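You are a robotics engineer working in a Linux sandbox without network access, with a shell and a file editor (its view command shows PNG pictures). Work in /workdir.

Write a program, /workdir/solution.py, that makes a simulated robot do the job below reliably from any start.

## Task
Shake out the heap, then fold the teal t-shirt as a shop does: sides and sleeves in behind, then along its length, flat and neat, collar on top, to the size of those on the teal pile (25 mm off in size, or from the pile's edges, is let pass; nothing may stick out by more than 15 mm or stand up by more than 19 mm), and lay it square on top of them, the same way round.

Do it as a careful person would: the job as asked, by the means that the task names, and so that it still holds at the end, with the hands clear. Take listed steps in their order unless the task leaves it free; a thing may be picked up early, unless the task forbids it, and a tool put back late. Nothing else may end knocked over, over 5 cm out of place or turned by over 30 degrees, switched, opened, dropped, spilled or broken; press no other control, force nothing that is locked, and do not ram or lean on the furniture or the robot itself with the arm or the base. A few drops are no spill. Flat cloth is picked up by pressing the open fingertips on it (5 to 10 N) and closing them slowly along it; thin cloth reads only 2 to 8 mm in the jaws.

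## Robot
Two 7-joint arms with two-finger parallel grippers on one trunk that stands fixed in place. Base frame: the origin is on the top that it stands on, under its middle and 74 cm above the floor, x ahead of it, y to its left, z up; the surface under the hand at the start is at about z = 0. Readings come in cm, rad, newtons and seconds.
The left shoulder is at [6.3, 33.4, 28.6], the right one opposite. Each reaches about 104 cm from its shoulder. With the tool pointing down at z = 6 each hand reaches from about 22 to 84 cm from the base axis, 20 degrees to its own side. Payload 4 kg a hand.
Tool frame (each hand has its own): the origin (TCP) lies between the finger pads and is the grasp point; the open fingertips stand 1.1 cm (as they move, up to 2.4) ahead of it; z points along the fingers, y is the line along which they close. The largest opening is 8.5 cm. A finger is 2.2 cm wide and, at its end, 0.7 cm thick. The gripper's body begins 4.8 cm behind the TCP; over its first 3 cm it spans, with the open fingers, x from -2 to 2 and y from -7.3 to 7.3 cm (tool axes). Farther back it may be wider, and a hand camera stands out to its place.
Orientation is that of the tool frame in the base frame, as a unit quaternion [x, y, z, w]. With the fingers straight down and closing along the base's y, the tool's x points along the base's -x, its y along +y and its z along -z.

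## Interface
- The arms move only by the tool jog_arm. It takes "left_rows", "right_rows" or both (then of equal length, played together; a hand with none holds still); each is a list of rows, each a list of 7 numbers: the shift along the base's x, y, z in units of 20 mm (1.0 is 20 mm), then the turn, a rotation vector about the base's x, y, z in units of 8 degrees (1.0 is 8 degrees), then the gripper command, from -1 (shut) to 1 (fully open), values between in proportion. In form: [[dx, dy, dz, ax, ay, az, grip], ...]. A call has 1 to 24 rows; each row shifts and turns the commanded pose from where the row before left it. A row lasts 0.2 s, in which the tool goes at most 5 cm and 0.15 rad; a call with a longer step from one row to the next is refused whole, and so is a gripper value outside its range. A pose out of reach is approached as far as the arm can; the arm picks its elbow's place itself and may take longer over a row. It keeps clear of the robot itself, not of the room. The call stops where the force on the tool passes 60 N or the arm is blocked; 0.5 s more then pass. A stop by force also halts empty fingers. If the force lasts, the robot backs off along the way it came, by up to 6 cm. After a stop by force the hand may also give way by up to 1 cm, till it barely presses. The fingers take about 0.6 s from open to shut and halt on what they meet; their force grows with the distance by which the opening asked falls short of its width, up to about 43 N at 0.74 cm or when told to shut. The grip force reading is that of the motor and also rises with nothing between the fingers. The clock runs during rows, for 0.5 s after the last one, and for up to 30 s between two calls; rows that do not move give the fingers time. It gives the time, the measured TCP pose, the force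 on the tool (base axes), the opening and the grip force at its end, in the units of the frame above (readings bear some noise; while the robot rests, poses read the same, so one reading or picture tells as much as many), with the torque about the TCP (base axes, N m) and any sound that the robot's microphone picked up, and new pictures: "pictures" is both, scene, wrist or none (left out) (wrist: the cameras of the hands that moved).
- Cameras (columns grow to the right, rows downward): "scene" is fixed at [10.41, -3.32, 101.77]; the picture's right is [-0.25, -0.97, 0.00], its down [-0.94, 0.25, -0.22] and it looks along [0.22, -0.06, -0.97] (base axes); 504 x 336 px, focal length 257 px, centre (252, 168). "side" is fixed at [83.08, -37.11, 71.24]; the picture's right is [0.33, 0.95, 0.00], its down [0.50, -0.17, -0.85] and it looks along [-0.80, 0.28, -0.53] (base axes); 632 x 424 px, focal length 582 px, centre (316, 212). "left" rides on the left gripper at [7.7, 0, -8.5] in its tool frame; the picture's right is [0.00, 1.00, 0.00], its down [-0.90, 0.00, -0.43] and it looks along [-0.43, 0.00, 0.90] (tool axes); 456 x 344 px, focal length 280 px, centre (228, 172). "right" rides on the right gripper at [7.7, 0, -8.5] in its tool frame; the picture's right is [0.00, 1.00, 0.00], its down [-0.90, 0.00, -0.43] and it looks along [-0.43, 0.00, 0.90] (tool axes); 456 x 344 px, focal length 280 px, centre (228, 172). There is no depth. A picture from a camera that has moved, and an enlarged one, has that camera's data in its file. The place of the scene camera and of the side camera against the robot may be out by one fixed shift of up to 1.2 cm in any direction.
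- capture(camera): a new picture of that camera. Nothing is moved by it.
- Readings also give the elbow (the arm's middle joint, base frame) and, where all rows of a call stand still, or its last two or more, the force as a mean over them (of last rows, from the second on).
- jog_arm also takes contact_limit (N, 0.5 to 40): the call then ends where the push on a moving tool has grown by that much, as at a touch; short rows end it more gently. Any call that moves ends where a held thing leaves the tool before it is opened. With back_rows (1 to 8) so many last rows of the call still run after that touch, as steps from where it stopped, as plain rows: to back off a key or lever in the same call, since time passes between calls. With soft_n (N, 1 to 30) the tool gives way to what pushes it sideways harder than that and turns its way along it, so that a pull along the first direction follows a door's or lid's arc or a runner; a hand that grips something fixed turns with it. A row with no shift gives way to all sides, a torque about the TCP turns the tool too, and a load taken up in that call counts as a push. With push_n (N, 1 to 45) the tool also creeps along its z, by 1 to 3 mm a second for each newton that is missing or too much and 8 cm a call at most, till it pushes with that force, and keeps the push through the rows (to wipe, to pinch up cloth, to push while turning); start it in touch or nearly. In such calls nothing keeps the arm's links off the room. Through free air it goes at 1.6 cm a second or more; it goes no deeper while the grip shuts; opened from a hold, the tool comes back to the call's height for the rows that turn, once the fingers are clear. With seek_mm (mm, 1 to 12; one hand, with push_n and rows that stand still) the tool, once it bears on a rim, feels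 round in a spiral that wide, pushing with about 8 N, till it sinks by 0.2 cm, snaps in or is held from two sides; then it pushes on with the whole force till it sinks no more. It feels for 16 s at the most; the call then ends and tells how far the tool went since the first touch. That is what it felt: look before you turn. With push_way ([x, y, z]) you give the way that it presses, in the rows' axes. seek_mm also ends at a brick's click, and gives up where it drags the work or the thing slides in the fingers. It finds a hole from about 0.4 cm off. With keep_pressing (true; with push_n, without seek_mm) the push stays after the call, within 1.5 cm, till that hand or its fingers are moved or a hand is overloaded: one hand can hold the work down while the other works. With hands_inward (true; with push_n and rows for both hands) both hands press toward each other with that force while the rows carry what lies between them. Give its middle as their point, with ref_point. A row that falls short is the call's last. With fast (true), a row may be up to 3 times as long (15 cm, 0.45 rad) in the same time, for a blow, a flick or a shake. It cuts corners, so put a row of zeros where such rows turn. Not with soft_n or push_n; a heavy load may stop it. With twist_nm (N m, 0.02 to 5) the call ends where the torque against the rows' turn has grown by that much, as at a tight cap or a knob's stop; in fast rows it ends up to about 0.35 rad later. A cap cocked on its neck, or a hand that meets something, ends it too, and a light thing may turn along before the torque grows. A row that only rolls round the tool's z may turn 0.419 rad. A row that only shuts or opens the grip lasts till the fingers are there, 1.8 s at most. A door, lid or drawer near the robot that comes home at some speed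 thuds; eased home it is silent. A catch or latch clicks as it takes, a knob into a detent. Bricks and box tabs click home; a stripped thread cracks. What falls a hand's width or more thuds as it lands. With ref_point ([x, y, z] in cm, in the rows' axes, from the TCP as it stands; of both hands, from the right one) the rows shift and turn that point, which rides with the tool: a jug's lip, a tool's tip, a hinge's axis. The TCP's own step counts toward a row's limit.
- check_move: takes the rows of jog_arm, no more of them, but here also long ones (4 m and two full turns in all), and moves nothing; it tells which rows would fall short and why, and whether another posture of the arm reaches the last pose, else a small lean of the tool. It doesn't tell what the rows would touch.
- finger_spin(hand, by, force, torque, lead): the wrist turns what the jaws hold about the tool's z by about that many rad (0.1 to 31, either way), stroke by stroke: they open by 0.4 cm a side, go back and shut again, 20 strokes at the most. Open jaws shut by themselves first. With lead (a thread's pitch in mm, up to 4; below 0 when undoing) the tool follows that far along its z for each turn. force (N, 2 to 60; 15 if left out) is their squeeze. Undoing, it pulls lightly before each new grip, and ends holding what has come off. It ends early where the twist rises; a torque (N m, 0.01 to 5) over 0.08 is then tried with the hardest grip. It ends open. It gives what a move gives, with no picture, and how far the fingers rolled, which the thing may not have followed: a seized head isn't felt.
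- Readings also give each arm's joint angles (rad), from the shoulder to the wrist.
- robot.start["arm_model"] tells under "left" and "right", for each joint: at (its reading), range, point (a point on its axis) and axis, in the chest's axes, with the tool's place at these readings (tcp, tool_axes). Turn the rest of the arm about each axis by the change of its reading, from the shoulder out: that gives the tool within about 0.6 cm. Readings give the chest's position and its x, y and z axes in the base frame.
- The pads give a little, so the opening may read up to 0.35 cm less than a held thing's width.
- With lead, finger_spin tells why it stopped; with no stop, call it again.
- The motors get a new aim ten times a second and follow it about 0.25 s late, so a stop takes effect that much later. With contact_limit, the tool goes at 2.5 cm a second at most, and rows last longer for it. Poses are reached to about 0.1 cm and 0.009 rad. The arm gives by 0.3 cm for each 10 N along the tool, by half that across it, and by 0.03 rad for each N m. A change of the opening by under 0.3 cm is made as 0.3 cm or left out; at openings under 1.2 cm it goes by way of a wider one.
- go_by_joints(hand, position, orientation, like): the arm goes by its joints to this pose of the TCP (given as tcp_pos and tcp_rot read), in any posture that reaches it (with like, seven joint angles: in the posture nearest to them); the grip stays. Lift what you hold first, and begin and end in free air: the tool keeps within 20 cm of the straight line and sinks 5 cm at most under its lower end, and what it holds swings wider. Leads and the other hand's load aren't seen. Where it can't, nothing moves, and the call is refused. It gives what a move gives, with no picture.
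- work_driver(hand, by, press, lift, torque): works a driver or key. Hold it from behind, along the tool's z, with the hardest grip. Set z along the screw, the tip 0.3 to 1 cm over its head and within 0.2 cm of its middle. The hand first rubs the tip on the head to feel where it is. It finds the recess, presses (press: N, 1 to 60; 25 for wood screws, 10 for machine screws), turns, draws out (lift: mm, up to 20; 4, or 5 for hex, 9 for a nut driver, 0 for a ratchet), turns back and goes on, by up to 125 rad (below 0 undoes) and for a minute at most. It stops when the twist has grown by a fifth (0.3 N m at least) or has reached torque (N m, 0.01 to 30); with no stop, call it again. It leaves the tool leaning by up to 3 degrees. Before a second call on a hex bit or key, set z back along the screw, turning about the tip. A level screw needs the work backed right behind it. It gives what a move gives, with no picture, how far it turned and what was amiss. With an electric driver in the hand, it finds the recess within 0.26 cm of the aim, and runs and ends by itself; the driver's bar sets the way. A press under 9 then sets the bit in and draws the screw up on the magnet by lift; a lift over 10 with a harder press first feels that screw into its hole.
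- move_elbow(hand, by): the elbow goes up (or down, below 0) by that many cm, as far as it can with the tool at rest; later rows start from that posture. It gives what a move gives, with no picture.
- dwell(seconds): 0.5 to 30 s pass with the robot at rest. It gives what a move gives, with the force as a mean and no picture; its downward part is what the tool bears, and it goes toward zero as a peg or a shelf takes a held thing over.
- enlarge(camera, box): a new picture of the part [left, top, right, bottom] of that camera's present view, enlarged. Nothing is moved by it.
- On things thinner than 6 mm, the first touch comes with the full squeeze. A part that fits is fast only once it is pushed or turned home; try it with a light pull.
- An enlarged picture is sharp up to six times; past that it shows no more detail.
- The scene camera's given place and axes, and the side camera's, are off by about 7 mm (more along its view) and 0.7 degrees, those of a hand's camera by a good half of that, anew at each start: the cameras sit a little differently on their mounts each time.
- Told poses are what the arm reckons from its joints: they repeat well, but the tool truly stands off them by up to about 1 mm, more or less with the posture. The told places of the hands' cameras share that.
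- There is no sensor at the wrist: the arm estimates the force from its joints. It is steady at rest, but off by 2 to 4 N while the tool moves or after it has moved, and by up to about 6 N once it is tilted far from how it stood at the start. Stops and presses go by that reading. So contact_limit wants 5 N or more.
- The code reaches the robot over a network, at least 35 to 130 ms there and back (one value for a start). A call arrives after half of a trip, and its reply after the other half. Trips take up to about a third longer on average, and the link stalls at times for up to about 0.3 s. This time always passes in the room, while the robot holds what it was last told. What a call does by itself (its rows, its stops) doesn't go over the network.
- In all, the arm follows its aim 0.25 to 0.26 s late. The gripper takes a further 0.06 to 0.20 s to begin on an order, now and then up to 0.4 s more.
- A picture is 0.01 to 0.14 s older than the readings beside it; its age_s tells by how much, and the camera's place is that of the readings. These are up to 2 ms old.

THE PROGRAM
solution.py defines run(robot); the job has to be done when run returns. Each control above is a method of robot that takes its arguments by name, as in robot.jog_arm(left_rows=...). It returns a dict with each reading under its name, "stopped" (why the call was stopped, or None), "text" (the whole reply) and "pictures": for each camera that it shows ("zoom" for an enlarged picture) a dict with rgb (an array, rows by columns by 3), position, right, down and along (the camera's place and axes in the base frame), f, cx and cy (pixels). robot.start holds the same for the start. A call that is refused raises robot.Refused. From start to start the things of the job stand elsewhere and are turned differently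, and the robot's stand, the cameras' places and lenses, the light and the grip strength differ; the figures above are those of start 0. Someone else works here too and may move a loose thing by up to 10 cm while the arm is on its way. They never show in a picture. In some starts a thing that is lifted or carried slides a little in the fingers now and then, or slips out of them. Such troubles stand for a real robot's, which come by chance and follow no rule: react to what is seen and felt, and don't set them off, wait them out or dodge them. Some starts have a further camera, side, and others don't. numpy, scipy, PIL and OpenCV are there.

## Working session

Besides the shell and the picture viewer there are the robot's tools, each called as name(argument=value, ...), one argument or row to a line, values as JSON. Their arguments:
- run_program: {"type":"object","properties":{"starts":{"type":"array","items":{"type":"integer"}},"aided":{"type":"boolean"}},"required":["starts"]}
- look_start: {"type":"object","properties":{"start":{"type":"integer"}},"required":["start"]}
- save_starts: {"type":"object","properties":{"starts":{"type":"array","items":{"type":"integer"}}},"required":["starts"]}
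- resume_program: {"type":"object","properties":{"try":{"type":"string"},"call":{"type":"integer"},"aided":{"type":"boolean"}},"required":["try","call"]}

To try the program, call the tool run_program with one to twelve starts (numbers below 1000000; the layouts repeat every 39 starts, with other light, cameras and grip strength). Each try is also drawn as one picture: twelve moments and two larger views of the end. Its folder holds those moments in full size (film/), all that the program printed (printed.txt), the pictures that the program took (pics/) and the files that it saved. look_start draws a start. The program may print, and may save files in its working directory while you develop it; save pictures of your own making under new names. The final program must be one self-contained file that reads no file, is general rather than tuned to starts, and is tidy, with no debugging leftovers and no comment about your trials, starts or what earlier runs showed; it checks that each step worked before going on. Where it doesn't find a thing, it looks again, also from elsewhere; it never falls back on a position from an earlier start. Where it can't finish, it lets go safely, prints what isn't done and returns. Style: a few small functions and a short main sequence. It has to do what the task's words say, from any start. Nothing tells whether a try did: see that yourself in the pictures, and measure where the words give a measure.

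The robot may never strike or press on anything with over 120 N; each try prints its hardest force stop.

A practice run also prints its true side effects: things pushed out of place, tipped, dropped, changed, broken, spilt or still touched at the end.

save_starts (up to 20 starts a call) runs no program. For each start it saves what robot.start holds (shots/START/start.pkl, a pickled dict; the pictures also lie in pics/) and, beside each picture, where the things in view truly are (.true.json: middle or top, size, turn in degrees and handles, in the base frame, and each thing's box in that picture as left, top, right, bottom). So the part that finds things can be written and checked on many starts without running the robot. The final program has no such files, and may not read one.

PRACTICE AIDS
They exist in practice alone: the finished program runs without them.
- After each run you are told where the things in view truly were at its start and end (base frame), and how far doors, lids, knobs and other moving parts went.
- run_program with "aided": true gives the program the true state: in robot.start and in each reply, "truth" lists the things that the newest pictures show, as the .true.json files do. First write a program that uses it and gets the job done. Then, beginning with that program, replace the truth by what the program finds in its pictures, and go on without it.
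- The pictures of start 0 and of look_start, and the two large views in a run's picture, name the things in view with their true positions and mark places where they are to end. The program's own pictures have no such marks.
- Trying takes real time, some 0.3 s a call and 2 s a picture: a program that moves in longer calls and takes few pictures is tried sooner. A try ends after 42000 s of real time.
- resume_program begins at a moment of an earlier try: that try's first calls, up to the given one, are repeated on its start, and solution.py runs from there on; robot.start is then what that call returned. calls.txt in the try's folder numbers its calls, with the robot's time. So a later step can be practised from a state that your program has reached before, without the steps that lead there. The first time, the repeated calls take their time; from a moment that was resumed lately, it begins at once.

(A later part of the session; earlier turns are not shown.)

```bash
cd /workdir; cat src/arms.py; cat src/dev.py
```

```text
# ---------------------------------------------------------------- moving

def grip_for(opening):
    return opening / 4.25 - 1


def tip_ahead(opening):
    """How far the fingertips stand ahead of the TCP."""
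    return 1.1 + 1.3 * np.sqrt(1 - (opening / 8.5) ** 2)


def change(start, end):
    """The shift and the turn from one (place, orientation) to another, in the units of a row."""
    return np.r_[(end[0] - start[0]) / 2, (end[1] * start[1].inv()).as_rotvec(degrees=True) / 8]


def part_way(start, end, share):
    turn = Rotation.from_rotvec(share * (end[1] * start[1].inv()).as_rotvec())
    return start[0] + share * (end[0] - start[0]), turn * start[1], end[2]


class Arms:
    """The two arms. A leg of a move maps hands to (place, orientation or camera heading, grip); what is left out stays."""

    def __init__(self, robot):
        self.robot, self.state, self.laden = robot, robot.start, set()
        self.grip = {hand: 1.0 for hand in HANDS}
        self.wish = {hand: self.rot(hand) for hand in HANDS}

    def pos(self, hand):
        return np.array(self.state[hand + "_tcp_pos"], float)

    def rot(self, hand):
        return Rotation.from_quat(self.state[hand + "_tcp_rot"])

    def tips(self, hand):
        return self.pos(hand) + self.rot(hand).apply([0, 0, tip_ahead(0)])

    def width(self, hand):
        return self.state[hand + "_width"]

    def go(self, hand, p, rot):
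        """Go by the joints, which puts the elbow on top, or else straight."""
        self.wish[hand], aimed = rot, aim(hand, p, rot)
        try:
            self.state = self.robot.go_by_joints(hand=hand, position=[float(c) for c in p], orientation=aimed.as_quat().tolist(),
                                                 like=posture(hand, p, aimed).tolist())
        except self.robot.Refused:
            note("REFUSED", hand=hand, p=p)
            self.move({hand: (p, rot)})

    def park(self, hand):
        self.go(hand, [32, 72 * SIDE[hand], 34], 0)

    def unwind(self, hands):
        """Bring the elbow of a free, raised hand back on top where it has wandered off."""
        for hand in hands:
            p, rot = self.pos(hand), self.rot(hand)
            off = abs(self.state[hand + "_joint angles"] - posture(hand, p, rot))[[0, 2]].max()
            if off > 0.55 and p[2] > 12 and hand not in self.laden:
                note("unwind", hand=hand, off=off)
                self.go(hand, p, rot)

    def jog(self, rows, may_stop=False, **options):
        self.state = self.robot.jog_arm(**{hand + "_rows": np.array(r, float).tolist() for hand, r in rows.items()}, **options)
        self.grip.update({hand: r[-1][6] for hand, r in rows.items()})
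        shut = {hand for hand in self.laden if self.grip[hand] == -1}
        self.laden = {hand for hand in shut if self.width(hand) > EMPTY}
        require(self.laden == shut, "the cloth slipped from the fingers")
        require(may_stop or not self.state["stopped"] or "left the tool" in self.state["stopped"] and not self.laden, self.state["stopped"])

    def path(self, hands, legs, step):
        """The hands' poses and grips from where they are through the legs, a row apart."""
        path = [{hand: (self.pos(hand), self.rot(hand), self.grip[hand]) for hand in hands}]
        for leg in legs:
            start, end = path[-1], {}
            for hand in hands:
                given = leg.get(hand, ())
                p, self.wish[hand], grip = given + (start[hand][0], self.wish[hand], start[hand][2])[len(given):]
                end[hand] = (np.asarray(p, float), aim(hand, p, self.wish[hand]), grip)
            sizes = [np.linalg.norm(change(start[hand], end[hand]).reshape(2, 3), axis=1) * [2 / step, 1] for hand in hands]
            count = max(1, int(np.ceil(np.max(sizes))))
            path += [{hand: part_way(start[hand], end[hand], k / count) for hand in hands} for k in range(1, count + 1)]
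        return path

    def move(self, *legs, step=4.5, misses=0):
        """Go through the legs; where a call ends early, go on from there."""
        hands = [hand for hand in HANDS if any(hand in leg for leg in legs)]
        path = self.path(hands, legs, step)
        for first in range(0, len(path) - 1, 24):
            part = path[first:first + 25]
            self.jog({hand: [[*change(a[hand], b[hand]), b[hand][2]] for a, b in zip(part, part[1:])] for hand in hands})
            off = [max(np.linalg.norm(self.pos(hand) - poses[hand][0]) for hand in hands) for poses in part]
            if off[-1] > 1.2 + misses / 2:
                note("SHORT", off=off[-1], at=np.argmin(off), of=len(part) - 1, text=[l for l in self.state["text"].splitlines() if "reach" in l][:2])
                require(misses < 4, "a hand does not get to its place")
                self.unwind(hands)
                return self.move(*path[first + np.argmin(off[:-1]) + 1:], step=step, misses=misses + 1)

    def set_grip(self, hands, grip):
        self.jog({hand: [[0] * 6 + [grip]] for hand in hands}, may_stop=True)

    def squeeze(self, hands):
        """Shut anew where the fingers have halted on the cloth's bulk."""
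        for opening in (0.5, 1.0, 0.5):
            weak = [hand for hand in hands if self.state[hand + "_grasp_force"] < 16]
            if weak:
                self.jog({hand: [[0] * 6 + [grip] for grip in (grip_for(opening), -1)] for hand in weak}, may_stop=True)

    def feel_height(self, hand, p):
        """The height of what lies under p, by touch."""
        self.move({hand: (at_height(p, 14), 0, -1)})
        self.jog({hand: [[0, 0, -0.25, 0, 0, 0, -1]] * 24}, may_stop=True, contact_limit=6)
        height = self.tips(hand)[2]
        self.move({hand: (at_height(p, 20),)})
        return height

    def picture(self, hand):
        return self.robot.capture(camera=hand)["pictures"][hand]

    def look(self, hand, eye, target, top=(1.0, 0.0, 0.0), grip=1.0):
        self.move({hand: (*view_pose(eye, target, top), grip)})
        return self.picture(hand)

    def search(self, hand, eyes, find):
        """Look down from one place after the other until find sees its thing in the picture."""
        for eye in eyes:
            try:
                return find(self.look(hand, eye, at_height(eye) - [2, 0, 0], grip=-1))
            except Trouble:
                if eye is eyes[-1]:
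                    raise

    def pinch(self, targets, opening, level, creep):
        """Press the open fingertips on the cloth at each hand's (place, orientation) and draw them together.

        With a unit vector for creep, the finger on that side stays where it is.
        """
        above, poses = (by_tips({hand: (at_height(p, level + tip_ahead(opening) + z), rot) for hand, (p, rot) in targets.items()}, ROLL)
                        for z in (4.0, -2.0))
        self.move({hand: (*pose, grip_for(opening)) for hand, pose in above.items()})
        self.move(poses, step=2.5)
        gaps = np.r_[np.linspace(opening, 0.75, 1 + int((opening - 0.75) / 0.8)), 0]
        while len(gaps) > 1:
            rows = [[*creep * (before - gap) / 4, 0, 0, 0, grip_for(gap)] for before, gap in zip(gaps, gaps[1:])]
            self.jog(dict.fromkeys(targets, rows), may_stop=True, push_n=7, push_way=[0, 0, -1])
            gaps = gaps[1:][gaps[1:] < max(map(self.width, targets)) + 0.4] if self.state["stopped"] else []
        self.squeeze(targets)

    def take(self, targets, least=(), inward=STILL, opening=5.0, level=0.3, creep=STILL):
        """Pinch, and again a little farther in where the jaws hold less than least gives for that hand."""
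        self.move(by_tips({hand: (at_height(p, level + 12.5), rot) for hand, (p, rot) in targets.items()}, ROLL))
        self.unwind(targets)
        for wanted in (dict(least), dict(least), {}):
            self.pinch(targets, opening, level, creep)
            note("took", widths=[100 * self.width(hand) for hand in HANDS], forces=[self.state[hand + "_grasp_force"] for hand in HANDS])
            self.laden |= {hand for hand in targets if self.width(hand) > wanted.get(hand, EMPTY)}
            targets = {hand: (p + inward, rot) for hand, (p, rot) in targets.items() if hand not in self.laden}
            if not targets:
                return
            opening = min(opening + 1.0, 8.4)
            self.set_grip(targets, grip_for(opening))
            self.move({hand: (self.pos(hand) + 5 * UP,) for hand in targets})
        raise Trouble("the fingers do not get hold of the cloth")

    def scoop(self, edges, heading, opening, bite, least, level=0.3):
        """Take the cloth's edge at each hand's place and give the places of the fingertips.

        One finger stands on the cloth, bite from the edge toward heading, and the other sweeps the edge up to it.
        """
        into, rot = way(heading), pitched(heading, heading + 90, 8)
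        targets = {hand: (p + (bite - opening / 2) * into, rot) for hand, p in edges.items()}
        self.take(targets, dict.fromkeys(edges, least), 0.5 * into, opening, level, into)
        return {hand: at_height(self.tips(hand)) for hand in edges}

    def release(self, hands):
        """Let go and draw back, shaking off a corner that stays caught in the left fingers."""
        self.set_grip(hands, grip_for(3.5))
        self.move({hand: (self.pos(hand) + 6 * UP,) for hand in hands}, {hand: (self.pos(hand) + [6.4, 0, 16], 0) for hand in hands}, step=2.5)
        for opening in (8.5, 2.0, 8.5):
            if "left" in hands and cloth_in_fingers(self.picture("left")):
                note("SNAG")
                self.set_grip(["left"], grip_for(opening))
                self.shake(["left"])
            else:
                return

    def lay_edge(self, both, place, sweep, opening):
        """Let go of a held edge at place and stroke it out flat along sweep; both gives the leg for a place."""
        self.set_grip(HANDS, grip_for(opening))
        self.move(both(place), both(place + sweep), both(place + sweep + 6 * UP), step=2.5)

    def pat(self, hand, spots):
        """Set the open fingertips down on one (place, camera heading) after the other."""
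        def leg(spot, rise):
            return by_tips({hand: (spot[0] + rise * UP, spot[1])}, ROLL, grip_for(4.5))

        self.move(leg(spots[0], 13))
        self.move(*[leg(spot, rise) for spot in spots for rise in (7, 0, 0, 7)], leg(spots[-1], 18), step=3.5)

    def shake(self, hands):
        self.jog({hand: [[0, 0, dz, 0, 0, 0, self.grip[hand]] for dz in (-3.5, 0, 3.5, 0)] for hand in hands}, fast=True)

    def stretch(self):
        """Draw the right hand away until the cloth between the hands is taut; gives its y with the cloth just slack."""
        self.jog({"right": [[0, -0.5, 0, 0, 0, 0, -1]] * 9}, may_stop=True, contact_limit=5)
        return self.pos("right")[1] + 1.0


# ================================================================ development only
import sys, time
def L(*a):
    with open("log.txt", "a") as f: print(*a, file=f)
def fmt(x):
    if isinstance(x, SimpleNamespace): return "{" + " ".join(f"{k}={fmt(v)}" for k, v in vars(x).items()) + "}"
    try: return str(np.round(np.asarray(x, float), 2 if np.ndim(x) == 0 else 1).tolist())
    except Exception: return str(x)
def note(tag, **k):
    L("##", tag, " ".join(f"{a}={fmt(b)}" for a, b in k.items()))
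    if tag == "peek":
        for c in k["cams"]: SPY.capture(camera=c)
    if tag == "pile":
        if not hasattr(V, "layout"):
            V.layout = min(PLAN, key=lambda i: np.hypot(*(k["pile"].middle[:2] - PLAN[i][0]))); vars(V).update(PLAN[V.layout][1]); L("## variant", vars(V))
        L("## true", [(t["centre"], t["yaw"]) for t in SPY.piles or []])
    if tag == "TROUBLE":
        print("trouble:", k["amiss"], SPY.last["t"])
        for c in ("scene", "side"):
            with suppress(SPY.Refused): SPY.capture(camera=c)
        if SPY.last["t"] > 330: raise SystemExit
class Spy:
    def __init__(s, robot):
        s.r = robot; s.start = robot.start; s.Refused = robot.Refused; s.n = 0; s.t0 = time.time(); s.truth = None; s.piles = None; s.last = robot.start
    def __getattr__(s, name):
        def call(**k):
            fr, st = sys._getframe(1), []
            while fr and fr.f_code.co_name not in ("run", "do_job"):
                st.append(fr.f_code.co_name); fr = fr.f_back
            st = [x for x in st[::-1] if x not in ("jog", "picture", "search", "shake_out", "fold_first_side", "<listcomp>")]
            if V.slip and name == "jog_arm" and k.get("fast") and "draw_over_edge" in st:
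                COUNT.append(1)
                if len(COUNT) == V.slip[0]:
                    L("## INJECT", V.slip); k = {V.slip[1] + "_rows": [[0] * 6 + [0]] * 3 + [[0] * 6 + [-1]] * 6}
            r = getattr(s.r, name)(**k); s.n += 1
            T = r.get("truth") or []
            for t in T:
                if t["name"] == "teal t-shirt": s.truth = t
            P = [t for t in T if t["name"].startswith("folded")]
            if P: s.piles = P
            if name in ("capture", "enlarge"):
                tag = "-".join(st[:2]) + "_" + k["camera"]
                t = s.truth
                L(f"{s.n} PIC {tag}", *([t["own_corners"], "neck", t["neck"], "open", t["lies_open"], "top", t["top_z"], "box", t["corners"]] if t else []))
            else:
                s.last = r
                L(f"{s.n} {'/'.join(st)} t={r['t']} real={time.time()-s.t0:.0f}", *[f"| {r[h+'_tcp_pos']} F{r[h+'_force']} w{r[h+'_width']}/{r[h+'_grasp_force']} q{np.round(r[h+'_joint angles'][:3], 1).tolist()}" for h in HANDS], "STOP " + r["stopped"] if r.get("stopped") else "")
            return r
        return call
def run(robot):
    global SPY
    SPY = Spy(robot)
    with suppress(SystemExit):
        do_job(SPY)
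COUNT = []
V = SimpleNamespace(taper=2.0, gain=1.4, deep=1.5, camera=0, slip=None)
PLAN = {0: ((37, 24), dict(deep=1.5)), 2: ((46, 40), dict(deep=2.5)), 6: ((52, 40), dict(deep=0.7)), 25: ((43, 35), dict(deep=1.5, camera=-90)),
        7: ((44, 30), dict(deep=2.5, camera=-90)), 16: ((52, 30), dict(deep=1.5)),
        30: ((48, 30), dict(taper=3.4, deep=1.5)), 19: ((41, 40), dict(taper=3.4, deep=2.5)), 21: ((39, 20), dict(taper=3.4, deep=1.5, camera=-90)),
        11: ((51, 22), dict(taper=3.4, deep=0.7, slip=(1, "right"))), 20: ((47, 25), dict(taper=3.4, slip=(2, "left"))), 15: ((47, 35), dict(taper=3.4, deep=2.5, slip=(2, "right")))}
```

```bash
cd /workdir; head -c 29000 src/main.py
```

```text
# ---------------------------------------------------------------- looking round

def survey(arms, pile):
    pics = [arms.look("left", at_height(pile.middle, 50) + [dx, 0, 0], pile.middle + [dx / 3 - 6, 0, 0]) for dx in (-4, 8)]
    arms.go("left", [54, pile.middle[1], 27], 0)
    return Relief(pics, pile)


def measure_pile(arms, pile):
    """Note where the pile stands now, with its size and its print; gives the picture taken of it."""
    pic = arms.look("left", at_height(pile.middle, 58) + [2, 0, 0], pile.middle - [6, 0, 0])
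    vars(pile).update(vars(box_round(Plan(pic, pile.top - 0.7).keep_pile())))
    pile.hem_y = pile.middle[1] - 23 - np.clip(pile.middle[1] - 37, 0, 2)
    pile.print = survey(arms, pile).print_pose()
    note("pile", pile=pile)
    return pic


def find_pile(arms):
    """The pile; top is its height by touch, far the table's far end and hem_y a free line beside it."""
    arms.go("right", [45, -50, 45], 0)
    arms.go("left", [44, 12, 48], -20)
    pile = arms.search("left", ([38, 26, 70], [46, 8, 70], [34, 44, 70], [50, 26, 70]), lambda pic: box_round(Plan(pic, 3.0).keep_pile()))
    pile.top = arms.feel_height("left", pile.middle)
    pile.far = table_end(Plan(measure_pile(arms, pile), 0.0), pile.middle[1] - 32.5)
    note("far", far=pile.far)
    return pile


def see_shirt(pic, pile, z=0.5):
    plan, pile_seen = Plan(pic, z), SimpleNamespace(**vars(pile))
    pile_seen.middle = pile.middle + (pile.middle - at_height(plan.eye)) * 0.5 * pile.top / (plan.eye[2] - pile.top)
    return plan.keep(~plan.inside(pile_seen, 1.5))


def overview(arms, pile):
    y = pile.hem_y - 33
    arms.move({"left": ([42, pile.middle[1] + 6, 38], -50, 1), "right": ([44, min(y, -25), 38], 0, -1)})
    arms.unwind(["left"])
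    plan = arms.search("right", ([39, y, 73], [48, y - 20, 66], [32, y + 12, 66]), lambda pic: see_shirt(pic, pile))
    arms.go("right", [46, -40, 36], -20)
    return plan


def find_tip(arms, pile, middle, leftward):
    """A place just inside the end of cloth that sticks out farthest, by preference leftward, and the way that it points."""
    eye = np.array([max(middle[0], 34), middle[1], 55])
    plan = see_shirt(arms.look("right", eye, at_height(middle) - [3, 0, 0], at_height(eye) - [6, -33, 0]), pile, 1.0)
    middle, rim = plan.xyz[plan.cloth].mean(0), plan.rim()
    reach = np.linalg.norm(rim - middle + [0, leftward, 0], axis=1) * (rim[:, 0] < pile.far - 1)
    tip = rim[np.linalg.norm(rim - rim[reach.argmax()], axis=1) < 1.5].mean(0)
    out = unit(tip - middle)
    return tip - 2.8 * out, bearing(out)


def find_collar(plan, shoulders=((3.5, -13), (3.5, 13)), near=None):
    """The middle of the collar's points, the way to the hem and the way to the far side."""
    origin, heading, score = plan.fit([shoulders[0], *COLLAR, shoulders[1]], range(63, 115, 3), near)
    note("collar", neck=origin + 2.2 * way(heading), heading=heading, score=score, yellow=area(plan.yellow))
    require(score > 0.55, "the collar does not lie open")
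    return origin, way(heading), way(heading - 90)


# ---------------------------------------------------------------- shaking out

def level_hand(heading):
    return tool(way(heading), -UP)


def facing(hand, p, heading):
    """Of heading and its opposite, the one that puts the camera on the side away from the arm's base."""
    outward = bearing(np.subtract(p, [6, 33 * SIDE[hand], 0]))
    return outward + (heading - outward + 90) % 180 - 90


def take_tip(arms, pile, leftward):
    """Take the shirt on the table by a tip with the right hand."""
    plan = overview(arms, pile)
    p, heading = find_tip(arms, pile, plan.xyz[plan.cloth].mean(0), leftward)
    arms.take({"right": (p, facing("right", p, heading))}, inward=-1.5 * way(heading))


def catch_lowest(arms, holder, catcher):
    """Lift the shirt high with one hand, shake it and take its lowest tip with the other; gives the hanging length."""
    side = SIDE[catcher]
    arms.move({holder: (at_height(arms.pos(holder), 22),)}, *[{holder: ([x, -8 * side, z], 30 * side)} for x, z in ((44, 60), (45, 99))])
    arms.shake([holder])
    arms.go(catcher, [58, 40 * side, 27], level_hand(-100 * side))
    top, ahead = arms.pos(holder), way(-88 * side)
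    for _ in range(3):
        arms.move({catcher: ([59, 16 * side, 27], level_hand(-115 * side), 1)})
        first = lowest_ray(arms.picture(catcher), top)
        require(np.linalg.norm(top - sum(first)) > 40, "the shirt does not hang out")
        arms.move({catcher: (sum(first) - 17 * ahead + 1.8 * UP, level_hand(-88 * side))})
        tip = meeting_point([first, lowest_ray(arms.picture(catcher), top)])
        note("tip", first=sum(first), tip=tip, length=np.linalg.norm(top - tip))
        if np.linalg.norm(tip - sum(first)) < 14:
            arms.move({catcher: (tip - 9 * ahead + 2 * UP,)}, {catcher: (tip - 0.5 * ahead + 2 * UP,)}, step=3)
            arms.set_grip([catcher], -1)
            arms.squeeze([catcher])
            if arms.width(catcher) > EMPTY:
                arms.laden.add(catcher)
                return np.linalg.norm(top - tip)
            arms.move({catcher: (tip - 15 * ahead, level_hand(-88 * side), 1)})
    raise Trouble("the lowest tip was not caught")


def lay_diagonal(arms, pile, holder, catcher):
    """Shake the shirt by the held place and the one farthest from it, lay it down toward the robot and free the right hand."""
    length, side = catch_lowest(arms, holder, catcher), SIDE[catcher]
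    x0, left = min(55, pile.far - 10), pile.hem_y - 1
    x1, right = max(22, x0 - 30), left - min(68, length - 7)
    y = {"left": left, "right": right}

    def both(x, z):
        return {"left": ([x, left, z], 70), "right": ([x, right, z], 0)}

    arms.move({holder: ([44, (y[holder] - 8 * side) / 2, 80], 10),
               catcher: ([46, max(y[catcher], -35), 42], tool([0.4, -0.8 * side, -1], way(80 * side)))}, both(x0, 54))
    arms.shake(HANDS)
    arms.move(both(x0 - 1, 44), both(x1, 13))
    arms.set_grip(["right"], 0.2)
    arms.move({"right": ([x1 + 6, right + 4, 30], -10, 1)})
    require(length > 57, "the shirt was not held across its diagonal")
    return see_shirt(arms.look("right", [x0 - 3, right + 26, 54], [x0 - 9, right + 26, 0]), pile)


def bare_shoulder(arms, pile):
    """Lay the shirt down by its diagonal till a sleeve lies open on the side of the hem's corner that the left hand holds.

    Gives a place on that sleeve's shoulder and the heading to the hem.
    """
    for holder, catcher in (("right", "left"), ("left", "right")):
        plan = lay_diagonal(arms, pile, holder, catcher)
        origin, heading, score = plan.fit(SLEEVE, range(90, 181, 3))
        off = origin + LENGTH * way(heading) + HALF_HEM * way(heading - 90) - at_height(arms.pos("left"))
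        note("diagonal", neck=origin + 2.2 * way(heading), heading=heading, score=score, yellow=area(plan.yellow), off=off)
        if score > 0.58 and 110 < heading < 162 and np.linalg.norm(off - [-14, 0, 0]) < 15:
            return origin + 8.8 * way(heading) + 21 * way(heading - 90), heading
    raise Trouble("no sleeve lies open")


def along_y(left, right, camera=-90, rise=0.0):
    """Legs for two hands that hold a line of the shirt across the robot."""
    return lambda x, z, back=0.0: {"left": ([x, left, z + rise], camera), "right": ([x - back, right, z], -90)}


def take_shoulder(arms, pile):
    """With the hem's corner in the left hand, take the shoulder on the same side and lift both."""
    (p, heading), left = bare_shoulder(arms, pile), pile.hem_y - 1
    arms.take({"right": (p, heading - 180)})
    arms.move({"right": (p + [-3, -6, 18], heading - 190), "left": ([33, left, 26], 70)}, along_y(left, left - 54, 70, 1.5)(44, 59))
    return along_y(left, arms.stretch(), 70, 1.5)


def draw_over_edge(arms, pile, both):
    """Shake the shirt by the held line and draw it over the table's far edge, so that it lies flat with that line near the robot."""
    x = np.clip(max(pile.far - 52, pile.hem_y + 2), 15, 22)
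    arms.move(both(46, 58))
    arms.shake(HANDS)
    back = np.clip(min(x + 52 - pile.far, (-51 - arms.pos("right")[1]) / 2), 0, 3.5)
    arms.move(both(pile.far + 8, 54), both(pile.far + 9, 27), both(pile.far - 11, 20), both(x + 3, 7, back), both(x, 3.5, back))
    arms.release(HANDS)
    return overview(arms, pile)


def take_far_line(arms, pile, plan, half, taper=0.0):
    """Pinch the flat shirt at the shoulder, half from its middle, and at the hem, nearer to it by taper, and lift that line."""
    origin, u, far = find_collar(plan, ((4.3, -15), (3.5, 13)))
    side = plan.edge(plan.edge(origin + 30 * u + 5 * far, u) - 8 * u, far)
    half = min(half, pile.far - 4 - max(origin[0], side[0] - HALF_HEM))
    on_line = side - (HALF_HEM + 0.3 - half + 0.9 * taper) * far
    shoulder = origin + (0.42 * half) * u + half * far
    u = unit(on_line - shoulder)
    hem = plan.edge(on_line - 8 * u, u) - 2.5 * u
    note("line", side=side, shoulder=shoulder, hem=hem, length=np.linalg.norm(hem - shoulder), area=area(plan.cloth))
    require(50 < np.linalg.norm(hem - shoulder) < 63, "the shirt does not lie flat")
    arms.take({"left": (hem, bearing(-u)), "right": (shoulder, bearing(-u))}, {"left": 0.265 if half < 18 else 0.21}, -1.5 * u)
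    length, left = (arms.pos("left") - arms.pos("right")) @ u, pile.hem_y - 2.5
    slack = along_y(left, left - length + 1)
    arms.move(slack((shoulder[0] + hem[0]) / 2 - 6, 20), slack(48, 57))
    return along_y(left, left - length - 2)


def shake_out(arms, pile):
    """Make the shirt that the right hand holds lie flat, front up, with its collar to the right."""
    plan = draw_over_edge(arms, pile, take_shoulder(arms, pile))
    note("flat", area=area(plan.cloth), yellow=area(plan.yellow))
    if area(plan.yellow) < 12:
        plan = draw_over_edge(arms, pile, take_far_line(arms, pile, plan, 20.2))
    require(area(plan.yellow) >= 12, "the shirt does not lie front up")
    return plan


# ---------------------------------------------------------------- folding

def fold_first_side(arms, pile, plan):
    """Lift the shirt by its first crease and lay it on its front, which leaves that side and its sleeve folded in."""
    return draw_over_edge(arms, pile, take_far_line(arms, pile, plan, pile.width / 2 - 0.7, 1.4))


def sleeve_end(plan, pile, origin, u, far):
    """The edge of the far sleeve beside its tip, or as far out as a finger can stand on the table."""
    cloth = plan.xyz[plan.cloth]
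    cloth = cloth[(cloth[:, 0] < pile.far - 2.7) & ((cloth - origin) @ u < 34)]
    along, out = (cloth - origin) @ u, (cloth - origin) @ far
    tip = along[out > out.max() - 1.5]
    return origin + min(tip.min() + 2.5, tip.mean()) * u + (out.max() - 0.4) * far


def fold_second_side(arms, pile, plan):
    """Fold the far side and its sleeve in, a little more at the hem, which is to lie hidden."""
    origin, u, far = find_collar(plan, ((4.3, -15), (3.0, 12)))
    near = [plan.edge(origin + d * u, -far) for d in (9, 59)]
    corner = plan.edge(plan.edge(origin + 40 * u + 14 * far, u) - 2.6 * u, far)
    edges = {"right": sleeve_end(plan, pile, origin, u, far), "left": corner}
    note("half", near=[(n - origin) @ far for n in near], edges=[[(p - origin) @ u, (p - origin) @ far] for p in edges.values()])
    require(abs((origin - near[0]) @ far - pile.width / 2 + 1) < 3.5 and abs((corner - near[1]) @ far - HALF_HEM - pile.width / 2) < 6,
            "the first side is not folded in")
    heading = bearing(near[1] - near[0]) - 90
    far = way(heading)
    tips = arms.scoop(edges, heading + 180, opening=4.6, bite=3.3, least=0.13)
    beyond = {hand: (p - near[0]) @ far - pile.width + 1.6 + V.taper * ((p - origin) @ u - 6) / 59 for hand, p in tips.items()}

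    def both(share, shift=STILL):
        leg = {}
        for hand, p in tips.items():
            r = beyond[hand] - 0.8 * share
            z = 0.8 + 1.5 * share + 0.8 * max(r, 4) * np.sin(np.pi * share)
            leg[hand] = (p + (r * np.cos(np.pi * share) - beyond[hand]) * far + z * UP + shift, pitched(heading, heading - 90, 33 * share - 8))
        return by_tips(leg, ROLL)

    arms.move(*[both(k / 6) for k in range(1, 7)], step=3.5)
    arms.lay_edge(lambda shift: both(1, shift), STILL, -5 * far, 4.0)
    plan = overview(arms, pile)
    strip = box_round(plan)
    note("strip", box=strip, sides=[[((plan.xyz[plan.cloth] - near[0]) @ far)[abs((plan.xyz[plan.cloth] - origin) @ u - d) < 1].min(initial=99), ((plan.xyz[plan.cloth] - near[0]) @ far)[abs((plan.xyz[plan.cloth] - origin) @ u - d) < 1].max(initial=-99)] for d in (8, 20, 34, 48, 62)])
    require(abs(strip.width + 2 - pile.width) < 5 and abs(strip.length - LENGTH) < 5, "the second side is not folded in")
    return plan


def take_corners(arms, plan, middle, u, far_hand, side_in, **scoop):
    """Take the end that lies from middle along u, side_in from its corners; gives the middle between the hands and the way from right to left."""
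    end, edges = plan.edge(middle, u), {}
    for hand in HANDS:
        out = way(bearing(u) - 90) * (1 if hand == far_hand else -1)
        side = plan.edge(end - 4.5 * u + 6 * out, out)
        edges[hand] = plan.edge(side - 2.5 * out - 3 * u, u) + (2.5 - side_in) * out
    spare = max(0, 19 - np.linalg.norm(np.subtract(*edges.values()))) / 2 * unit(np.subtract(*edges.values()))
    note("corners", edges=list(edges.values()))
    tips = list(arms.scoop({hand: p + SIDE[hand] * spare for hand, p in edges.items()}, bearing(-u), **scoop).values())
    return np.mean(tips, 0), np.subtract(*tips)


def fold_length(arms, pile, plan):
    """Take the strip's hem, draw the strip along the table and lay the hem on the shoulders; gives where it then lies."""
    origin, u, far = find_collar(plan)
    high, low = (np.mean([plan.edge(origin + d * u + 6 * far * (s > 0), s * far) for s in (1, -1)], 0) for d in (8, 62))
    hem = see_shirt(arms.look("left", low + [6, 4, 42], low + [-1, 4, 0]), pile)
    middle, across = take_corners(arms, hem, low, unit(low - high), "right", 2.7, opening=4.0, bite=3.2, least=0.14, level=0.6)
    half = np.linalg.norm(across) / 2
    x, y = min(42, pile.far - 17), min(pile.middle[1] - 52, -22)

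    def both(p, heading=-90, pitch=0):
        return by_tips({hand: (p - SIDE[hand] * (half + 0.3) * way(heading + 90),
                               pitched(heading, heading + 90, max(pitch, -10) if hand == "left" else pitch)) for hand in HANDS})

    arms.move(both([x, middle[1] + 4, 12.5]), both([x + 1, y + 46, 29.5], pitch=-15))
    arms.move(both([x, y + 35, 27.5], -93), both([x - 1, y + 26, 23.5], -95), both([x - 1, y + 18, 18.5], -95), step=3.5)
    origin = find_collar(see_shirt(arms.picture("right"), pile, 0.2), ((3.0, -12), (3.0, 12)), np.array([x - 3, y - 2, 0]))[0]
    u = unit([x + 2.5, y + 46, 0] - origin)
    last = origin + (2 * pile.length - LENGTH + 3.7) * u + 1.0 * way(bearing(u) + 90) + 2.5 * UP
    arms.move(both(last + 4 * u + 7 * UP, bearing(-u), -8), both(last, bearing(-u), -25), step=3)
    arms.lay_edge(lambda p: both(p, bearing(-u), -25), last, -5 * u, 4.0)
    return origin + pile.length / 2 * u, u


def check_packet(arms, pile, middle, u):
    """The folded shirt's rectangle on the table, with its heading from the collar to the fold, and its plan."""
    arms.move({"right": ([46, -48, 24], 0, 1), "left": ([38, middle[1], 24], 0, 1)})
    plan = see_shirt(arms.look("left", at_height(middle, 50) + [2, 0, 0], middle - [4, 0, 0]), pile, 1.3)
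    box = box_round(plan)
    box.heading = bearing(way(box.heading) * np.sign(way(box.heading) @ u))
    note("packet", box=box)
    require(abs(box.length - pile.length) < 5 and abs(box.width + 1.5 - pile.width) < 5, "the folded shirt is not of the pile's size")
    return box, plan


# ---------------------------------------------------------------- laying it on the pile

def lay_on_pile(arms, pile, box, plan):
    """Lift the folded shirt by the corners of its fold, turn its front to the robot and lay it on the pile, collar first."""
    with suppress(Trouble):
        measure_pile(arms, pile)
    u, e, bite, turn = way(box.heading), way(pile.heading), 4.0, box.heading - 180
    collar = box.middle - box.length / 2 * u
    with suppress(Trouble):
        collar = find_collar(plan, ((3.0, -12), (3.0, 12)))[0]
    arms.move({"left": (at_height(box.middle + 17 * u, 24) + [12, 0, 0], 0, 1)})
    middle, across = take_corners(arms, plan, box.middle, u, "left", 3.3, opening=6.0, bite=bite, least=0.44, level=1.1)
    reach = np.linalg.norm(pile.middle - [6, -33, 0])
    half, skew = np.linalg.norm(across) / 2, np.clip(0.9 * (collar - middle) @ unit(across) - 0.12 * (reach - 74.5), -2.5, 2.5)
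    hang, lifted, square = pile.top + box.length + 2.5 - bite, middle - 12 * u, pile.heading + 2.2 * skew - 2.4
    start = pile.middle - 16.3 * e - (0.45 * skew + 0.1) * way(pile.heading + 90)
    last = pile.middle + (box.length / 2 + 2.3 - bite) * e - 0.3 * way(pile.heading + 90) + (pile.top + 2) * UP
    note("skew", skew=(collar - middle) @ unit(across), lean=skew, square=square, half=half, reach=reach)

    def both(p, heading=square, pitch=-25):
        return by_tips({hand: (p + SIDE[hand] * (half + 0.2) * way(heading + 90), pitched(heading, heading + 90, pitch)) for hand in HANDS},
                       PITCH if p[2] < 20 else None)

    arms.move(both(middle - u + 12 * UP, turn, 0), both(middle - 7 * u + 26 * UP, turn, 0), step=3)
    arms.move(*[both(lifted + (start - lifted) * [share ** 2, share, 0] + (hang + 4.5) * UP, turn + (square - turn) * turned, -25 * share ** 2)
                for share, turned in ((0, 0.25), (0.25, 0.5), (0.5, 0.75), (0.75, 1), (0.95, 1), (1, 1))], step=3.5)
    note("peek", cams=("scene",))
    arms.move(*[both(start + ahead * e + (hang - down) * UP) for ahead, down in ((2, 0), (7.5, 6.5), (15.5, 13.5))],
              both(last - 9 * e + 9.5 * UP), both(last - 3 * e + 3 * UP), both(last), step=2.8)
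    note("peek", cams=("scene",))
    arms.lay_edge(lambda p: {hand: (q + 2.2 * (0.42 + rot.apply(UP) @ e) * UP, rot) for hand, (q, rot) in both(p).items()}, last, 5 * e, 4.5)
    arms.move(both(at_height(last - 4 * e, 24)))
    arms.move({"right": ([42, -25, 35], 10, 1), "left": ([42, pile.middle[1] + 4, 35], 0, 1)})


# ---------------------------------------------------------------- making it neat

def square_up(arms, pile, relief, least):
    """Where the shoulders lie aside by more than least, press on the leading one and draw it to the pile's edge."""
    left, right = relief.overhang(pile)[:, abs(relief.u[:, 0] + 7.5) < 4.5].mean(1)
    shift, side, grip = np.clip(V.gain * (right - left) / 2, -3.5, 3.5), way(pile.heading + 90), grip_for(6.0)
    note("aside", left=left, right=right, shift=shift)
    if abs(right - left) / 2 > least:
        p = at_height(pile.middle - 6 * way(pile.heading) + (10.8 * np.sign(shift) - shift) * side, pile.top + 0.8)
        arms.move(*[by_tips({"left": (p + rise * UP, pile.heading - 90)}, ROLL, grip) for rise in (13, 6, 0)], step=3.5)
        still, draw = [0] * 6 + [grip], [*shift * side / 12, 0, 0, -np.degrees(shift / 24) / 48, grip]
        arms.jog({"left": [still] * 3 + [draw] * 6 + [still]}, may_stop=True, push_n=8, push_way=[0, 0, -1])
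        arms.move({"left": (arms.pos("left") + 18 * UP,)})


def tuck_in(arms, pile, relief, least):
    """Push the sides in with the shut fingers where they reach out over the pile by more than least."""
    for s, overhang in zip((1, -1), relief.overhang(pile)):
        out, u, clear = s * way(pile.heading + 90), relief.u[:, 0], overhang.max() + 3
        spots = [at_height(pile.middle + u[row] * way(pile.heading) + pile.width / 2 * out, pile.top)
                 for row in sorted(peaks(overhang * (abs(u - 1.5) < 15), u[:, None], least, 2.6))]
        strokes = [p + v * out + z * UP for p in spots for v, z in ((clear, -1), (1.6, 0.4), (0.7 - V.deep, 0.4), (0.7 - V.deep, 0.4), (clear, 0.4))]
        if strokes:
            note("tuck", side=s, at=[(p - pile.middle) @ way(pile.heading) for p in spots], most=overhang.max())
            strokes = [strokes[0] + 15 * UP, *strokes, strokes[-1] + 16 * UP]
            legs = [by_tips({"left": (p, pile.heading + V.camera)}, ROLL if not V.camera else PITCH, -1 if not V.camera else grip_for(1.5)) for p in strokes]
            arms.move(legs[0])
            arms.move(*legs[1:], step=2.5)


def pat_lumps(arms, pile, relief, least):
    """Press down what stands up by more than least, with the fingertips along the nearest edge."""
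    cells = peaks(relief.excess(pile), relief.xyz, least, 3.5)
    note("lumps", lumps=[[relief.u[c], relief.v[c], relief.z[c]] for c in cells])
    if cells:
        order = sorted((abs(relief.u[c]) > 11, relief.u[c] + 3 * relief.v[c], c) for c in cells)
        arms.pat("left", [(at_height(relief.xyz[c], pile.top + 0.9), pile.heading - (0 if across else 90)) for across, _, c in order])


def tidy(arms, pile):
    """Draw the laid shirt square, tuck its sides in and pat it flat; gives the last look at the pile."""
    relief = survey(arms, pile)
    note("did", what="lay", faults=faults(relief, pile))
    for mend, least in ((square_up, 0.6), (pat_lumps, 0.5), (square_up, 0.7), (tuck_in, 0.3), (pat_lumps, 0.55),
                        (tuck_in, 1.0), (pat_lumps, 0.9), (pat_lumps, 1.3)):
        before = arms.state
        with suppress(Trouble):
            mend(arms, pile, relief, least)
        if arms.state is not before:
            relief = survey(arms, pile)
            note("did", what=mend.__name__, faults=faults(relief, pile))
    return relief


def faults(relief, pile):
    """The measures of the laid shirt that are off by more than is let pass."""
    shirt, (shift, _, turn) = relief.shirt_on(pile), relief.print_pose() - pile.print
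    left, right = relief.overhang(pile)[:, abs(relief.u[:, 0] - 1.5) < pile.length / 2 - 5]
    end = np.where(shirt, relief.u, 0)[:, abs(relief.v[0]) < pile.width / 2 - 4].max(0) - pile.length / 2
    bulge = max((edge - np.polyval(np.polyfit(range(len(edge)), edge, 1), range(len(edge)))).max() for edge in (left, right, end))
    measures = {"collar": (shift + 0.7, 2.5), "fold": (end.max() - 0.9, 2.5), "length": (end.max() - shift - 2.2, 2.5),
                "left side": (left.max(), 2.5), "right side": (right.max(), 2.5), "width": ((left + right).max() - 0.3, 2.5),
                "turn": (turn, 6), "outline": (bulge, 1.5), "height": (relief.excess(pile).max(), 1.9)}
    note("measures", **{k.replace(" ", "_"): v[0] for k, v in measures.items()})
    return [f"the {name} is off by {abs(off):.1f}" for name, (off, most) in measures.items() if abs(off) > most]


# ---------------------------------------------------------------- starting over

def put_down(arms, pile):
    """Free both hands. One that holds the shirt lays it on the table, the held place leftmost."""
    holder = min(arms.laden, default=None)
    for hand in HANDS:
        if hand != holder:
            arms.set_grip([hand], 1)
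            with suppress(Trouble):
                arms.move({hand: (at_height(arms.pos(hand), max(arms.pos(hand)[2], 24)),)})
            arms.park(hand)
    if holder:
        x = min(46, pile.far - 15)
        places = (at_height(arms.pos(holder), 45), [x, -8, 80], [x, -24, 80], [x, -24, 45], [x - 17, -8, 5])
        with suppress(Trouble):
            arms.move({holder: (places[0],)}, *[{holder: (p, 0)} for p in places[1:]])
            arms.release([holder])
        arms.laden.clear()
        put_down(arms, pile)


def take_again(arms, pile):
    """Take the shirt anew with the right hand: by the collar's end if it lies on the pile, else by a tip."""
    leftward = 8 if arms.laden else -8
    put_down(arms, pile)
    relief = survey(arms, pile)
    raised = ndimage.binary_erosion(relief.cloth & (relief.z > pile.top + 0.6), iterations=5)
    if area(raised) < 40:
        return take_tip(arms, pile, leftward)
    collar = pile.middle + (1.8 - pile.length / 2) * way(pile.heading) - 7 * way(pile.heading + 90)
    p = min(relief.xyz[raised], key=lambda p: np.linalg.norm(p - collar))
    note("back", p=p, collar=collar)
    p += unit(collar - p) * min(3.5, np.linalg.norm(collar - p))
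    arms.park("left")
    arms.go("right", [44, 0, 32], 50)
    arms.take({"right": (p, pile.heading + 70)}, inward=2 * way(pile.heading), level=pile.top + 1.5)


# ---------------------------------------------------------------- the job

def do_job(robot):
    arms, pile = Arms(robot), None
    for _ in range(ROUNDS):
        try:
            if pile:
                take_again(arms, pile)
            else:
                pile = find_pile(arms)
                take_tip(arms, pile, 0)
            plan = shake_out(arms, pile)
            plan = fold_first_side(arms, pile, plan)
            plan = fold_second_side(arms, pile, plan)
            lay_on_pile(arms, pile, *check_packet(arms, pile, *fold_length(arms, pile, plan)))
            amiss = faults(tidy(arms, pile), pile)
            break
        except (Trouble, robot.Refused) as trouble:
            amiss = [str(trouble)]
            note("TROUBLE", amiss=amiss[0])
    with suppress(Trouble, robot.Refused):
        put_down(arms, pile)
    print("Not done: " + "; ".join(amiss) if amiss else "The shirt lies folded on the pile.")
```

```bash
cd /workdir; ls runs | tail -30; cat tools/edges.py; cat tools/steps.py; cat tools/common.py; cat tools/endbox.py; python tools/edges.py 024 -1
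```

```text
022_start169
022_start177
022_start178
022_start182
022_start186
022_start193
023_start195
023_start197
023_start201
023_start202
023_start203
023_start204
023_start208
023_start211
023_start214
023_start217
023_start220
023_start225
024_start234
024_start236
024_start240
024_start241
024_start245
024_start249
024_start250
024_start253
024_start254
024_start255
024_start259
024_start264
"""edges.py RUN index: shirt_on outline of the index-th survey after the lay, over the picture"""
import sys,re,os; sys.path.insert(0,os.path.dirname(__file__))
from rp import *
from types import SimpleNamespace as NS
G={}; exec(open('/workdir/src/core.py').read(),G); way=G['way']
run=sys.argv[1]; idx=int(sys.argv[2]); ims=[]
for sid in sids(run):
    log=open(f'/workdir/runs/{int(run):03d}_start{sid}/log.txt').read()
    E=[p for p in pics(run,sid) if re.search('^(pat|tidy)',p[0])]
    if not E: continue
    m=re.findall(r'## pile pile=\{middle=(\[.*?\]) heading=(\S+) length=(\S+) width=(\S+) top=(\S+) hem_y=\S+ print=(\[.*?\])',log)[-1]
    pile=NS(middle=np.array(eval(m[0])),heading=float(m[1]),length=float(m[2]),width=float(m[3]),top=float(m[4]),print=np.array(eval(m[5])))
    k=(2*idx)%len(E); P=[load(p[1]) for p in E[k:k+2]]; rel=G['Relief'](P,pile); shirt=rel.shirt_on(pile)
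    im=np.uint8(np.clip(G['lookup'](P[0],P[0]['rgb'],rel.xyz+np.clip(rel.z,3,7)[...,None]*G['UP']),0,255))
    im=np.uint8(np.clip(im*(150/np.percentile(im[shirt][:,1],60)),0,255))
    hm=cv2.applyColorMap(np.uint8(np.clip((rel.z-pile.top+2)*50,0,255)),cv2.COLORMAP_JET)[...,::-1]*rel.cloth[...,None]
    out=[]
    for a in (im,hm):
        a=np.ascontiguousarray(cv2.resize(np.uint8(a)[::-1,::-1],None,fx=2,fy=2)); s=cv2.resize(np.uint8(shirt[::-1,::-1]),None,fx=2,fy=2,interpolation=cv2.INTER_NEAREST)
        cv2.drawContours(a,cv2.findContours(s,cv2.RETR_EXTERNAL,cv2.CHAIN_APPROX_NONE)[0],-1,(255,0,255),1); out.append(a)
    a=np.hstack(out); cv2.putText(a,str(sid),(3,14),0,0.5,(255,0,255),2); ims.append(a)
    rows=abs(rel.u[:,0]+7)<5.5
    L,R=(np.where(shirt,s*rel.v,0)[rows].max(1) for s in (1,-1)); pp=rel.print_pose()-pile.print
    t=E[k][2]; n=(np.array(t['neck'])-pile.middle)@way(pile.heading+90) if t else 0
    print(sid,'max L %.1f R %.1f -> %.1f | med L %.1f R %.1f -> %.1f | print v %.1f turn %.1f -> %.1f | true neck %.1f'%(L.max(),R.max(),(L.max()-R.max())/2,np.median(L),np.median(R),(np.median(L)-np.median(R))/2,pp[1],pp[2],pp[1]-17*np.radians(pp[2]),n))
save('/workdir/view/a.png',tile(ims,3))
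"""measures after every mending step"""
import sys,re; sys.path.insert(0,'/workdir/tools')
from rp import sids
run=sys.argv[1]
for sid in sids(run):
    L=open(f'/workdir/runs/{int(run):03d}_start{sid}/log.txt').read().splitlines(); top=''; ex=''
    for l in L:
        if l.startswith('## variant'): print('==',sid,re.sub("[{}' ]",'',l[11:]))
        if 'PIC tidy' in l and ' top ' in l: top=re.search(r'neck (\[.*?\]) .* top (\S+)',l).groups()
        if l.startswith('## aside'): a=l[9:]
        if l.startswith('## tuck'): ex+=' '+l[8:]
        if l.startswith('## lumps'): n=l.count('[')-1
        if l.startswith('## measures'): m={k:float(v) for k,v in (x.split('=') for x in l[12:].split())}
        if l.startswith('## did'):
            w=re.search(r'what=(\S+)',l).group(1)
            print(f"  {w:10s} L{m['left_side']:5.1f} R{m['right_side']:5.1f} W{m['width']:5.1f} O{m['outline']:4.1f} H{m['height']:4.1f} len{m['length']:5.1f} fold{m['fold']:5.1f} col{m['collar']:5.1f} T{m['turn']:5.1f}",*top[::-1],a if w=='square_up' else n if w=='pat_lumps' else ex[:150]); ex=''
import pickle, numpy as np, cv2, json
def project(cam,P):
    P=np.asarray(P,float)-np.asarray(cam['position'])
    z=P@np.asarray(cam['along'])
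    z=np.where(z>1e-3,z,1e-3)
    return np.stack([cam['cx']+cam['f']*(P@np.asarray(cam['right']))/z, cam['cy']+cam['f']*(P@np.asarray(cam['down']))/z],-1)
def ortho(cam,x0=-30,x1=90,y0=-100,y1=80,res=0.4,z=0):
    xs=np.arange(x1,x0,-res); ys=np.arange(y1,y0,-res)
    X,Y=np.meshgrid(xs,ys,indexing='ij')
    uv=project(cam,np.stack([X,Y,X*0+z],-1)).astype(np.float32)-0.5
    return cv2.remap(cam['rgb'],uv[...,0],uv[...,1],cv2.INTER_LINEAR)
def grid(im,x1=90,y1=80,res=0.4,step=20):
    im=im.copy()
    for x in range(-200,200,step):
        r=int((x1-x)/res)
        if 0<=r<im.shape[0]:
            im[r,::4]=(255,0,0); cv2.putText(im,str(x),(0,r),0,0.35,(255,255,0),1)
    for y in range(-200,200,step):
        c=int((y1-y)/res)
        if 0<=c<im.shape[1]:
            im[::4,c]=(255,0,0); cv2.putText(im,str(y),(c,10),0,0.35,(255,255,0),1)
    return im
def tile(ims,n):
    h=max(i.shape[0] for i in ims); w=max(i.shape[1] for i in ims)
    o=[]
    for i in ims:
        a=np.zeros((h,w,3),np.uint8); a[:i.shape[0],:i.shape[1]]=i; o.append(a)
    while len(o)%n: o.append(o[0]*0)
    return np.vstack([np.hstack(o[i:i+n]) for i in range(0,len(o),n)])
def save(p,im): cv2.imwrite(p,np.ascontiguousarray(im[...,::-1]))
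def load(p):
    c=json.load(open(p[:-4]+'.json')); c={k:(np.array(v) if isinstance(v,list) else v) for k,v in c.items()}
    c['rgb']=np.ascontiguousarray(cv2.imread(p)[...,::-1]); return c
"""truth after the last pat in the pile's frame"""
import sys,re,numpy as np; sys.path.insert(0,'/workdir/tools')
from rp import pics,sids
for run in sys.argv[1:]:
  for sid in sids(run):
    log=open(f'/workdir/runs/{int(run):03d}_start{sid}/log.txt').read()
    P=eval(re.search(r'## true (.*)',log).group(1))
    L=[p for p in pics(run,sid) if re.search('^(end|pat|tidy)',p[0]) and p[2]]
    if not L or not P: continue
    c,yaw=max(P,key=lambda p:p[0][2]); a=np.radians((yaw+180)%180-90)
    f=lambda p:np.r_[(np.array(p[:2])-c[:2])@np.array([[np.cos(a),-np.sin(a)],[np.sin(a),np.cos(a)]])].round(1)
    t=L[-1][2]; B=np.array([f(p) for p in t['box']]); s=B[np.argsort(B[:,0])]; near,far=s[:2][np.argsort(s[:2,1])],s[2:][np.argsort(s[2:,1])]
    m=re.findall(r'## measures (.*)',log)[-1]; m=dict(x.split('=') for x in m.split())
    pm=re.findall(r'## pile pile=\{middle=(\[.*?\]) heading=(\S+)',log)[-1]
    print(run,sid,f"near={near.tolist()} far={far.tolist()} top={t['top']} neck={f(t['neck']).tolist()} | L{m['left_side']} R{m['right_side']} W{m['width']} T{m['turn']} pileerr={f(eval(pm[0])).tolist()} {float(pm[1])-np.degrees(a):.1f}")
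234 max L 14.2 R 14.6 -> -0.2 | med L 13.6 R 14.3 -> -0.3 | print v -1.5 turn 4.1 -> -2.7 | true neck -1.5
236 max L 13.3 R 16.4 -> -1.5 | med L 13.3 R 15.2 -> -0.9 | print v -0.8 turn 1.0 -> -1.1 | true neck -1.3
240 max L 15.1 R 13.7 -> 0.7 | med L 14.5 R 13.5 -> 0.5 | print v -2.0 turn -6.2 -> -0.1 | true neck 0.6
241 max L 14.2 R 14.0 -> 0.1 | med L 13.9 R 13.7 -> 0.1 | print v -2.2 turn -4.4 -> -0.9 | true neck 1.7
245 max L 14.8 R 14.0 -> 0.4 | med L 14.2 R 13.7 -> 0.3 | print v -0.6 turn 0.8 -> -0.8 | true neck -0.4
249 max L 14.2 R 14.0 -> 0.1 | med L 13.6 R 13.7 -> -0.0 | print v -2.6 turn -5.8 -> -0.9 | true neck 1.0
250 max L 14.8 R 14.6 -> 0.1 | med L 13.6 R 14.3 -> -0.3 | print v -0.7 turn -4.1 -> 0.6 | true neck -0.1
253 max L 14.5 R 14.9 -> -0.2 | med L 14.2 R 14.6 -> -0.2 | print v 0.1 turn -6.1 -> 1.9 | true neck 1.8
254 max L 14.2 R 14.6 -> -0.2 | med L 13.9 R 14.6 -> -0.3 | print v -1.6 turn -5.2 -> -0.0 | true neck 0.4
255 max L 14.2 R 16.1 -> -0.9 | med L 13.6 R 13.8 -> -0.1 | print v -0.3 turn 2.8 -> -1.1 | true neck 0.3
259 max L 13.6 R 14.0 -> -0.2 | med L 13.0 R 13.7 -> -0.3 | print v -0.7 turn -0.2 -> -0.6 | true neck -0.6
264 max L 14.5 R 15.5 -> -0.5 | med L 14.1 R 15.2 -> -0.6 | print v -1.4 turn 1.6 -> -1.9 | true neck -1.5
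```

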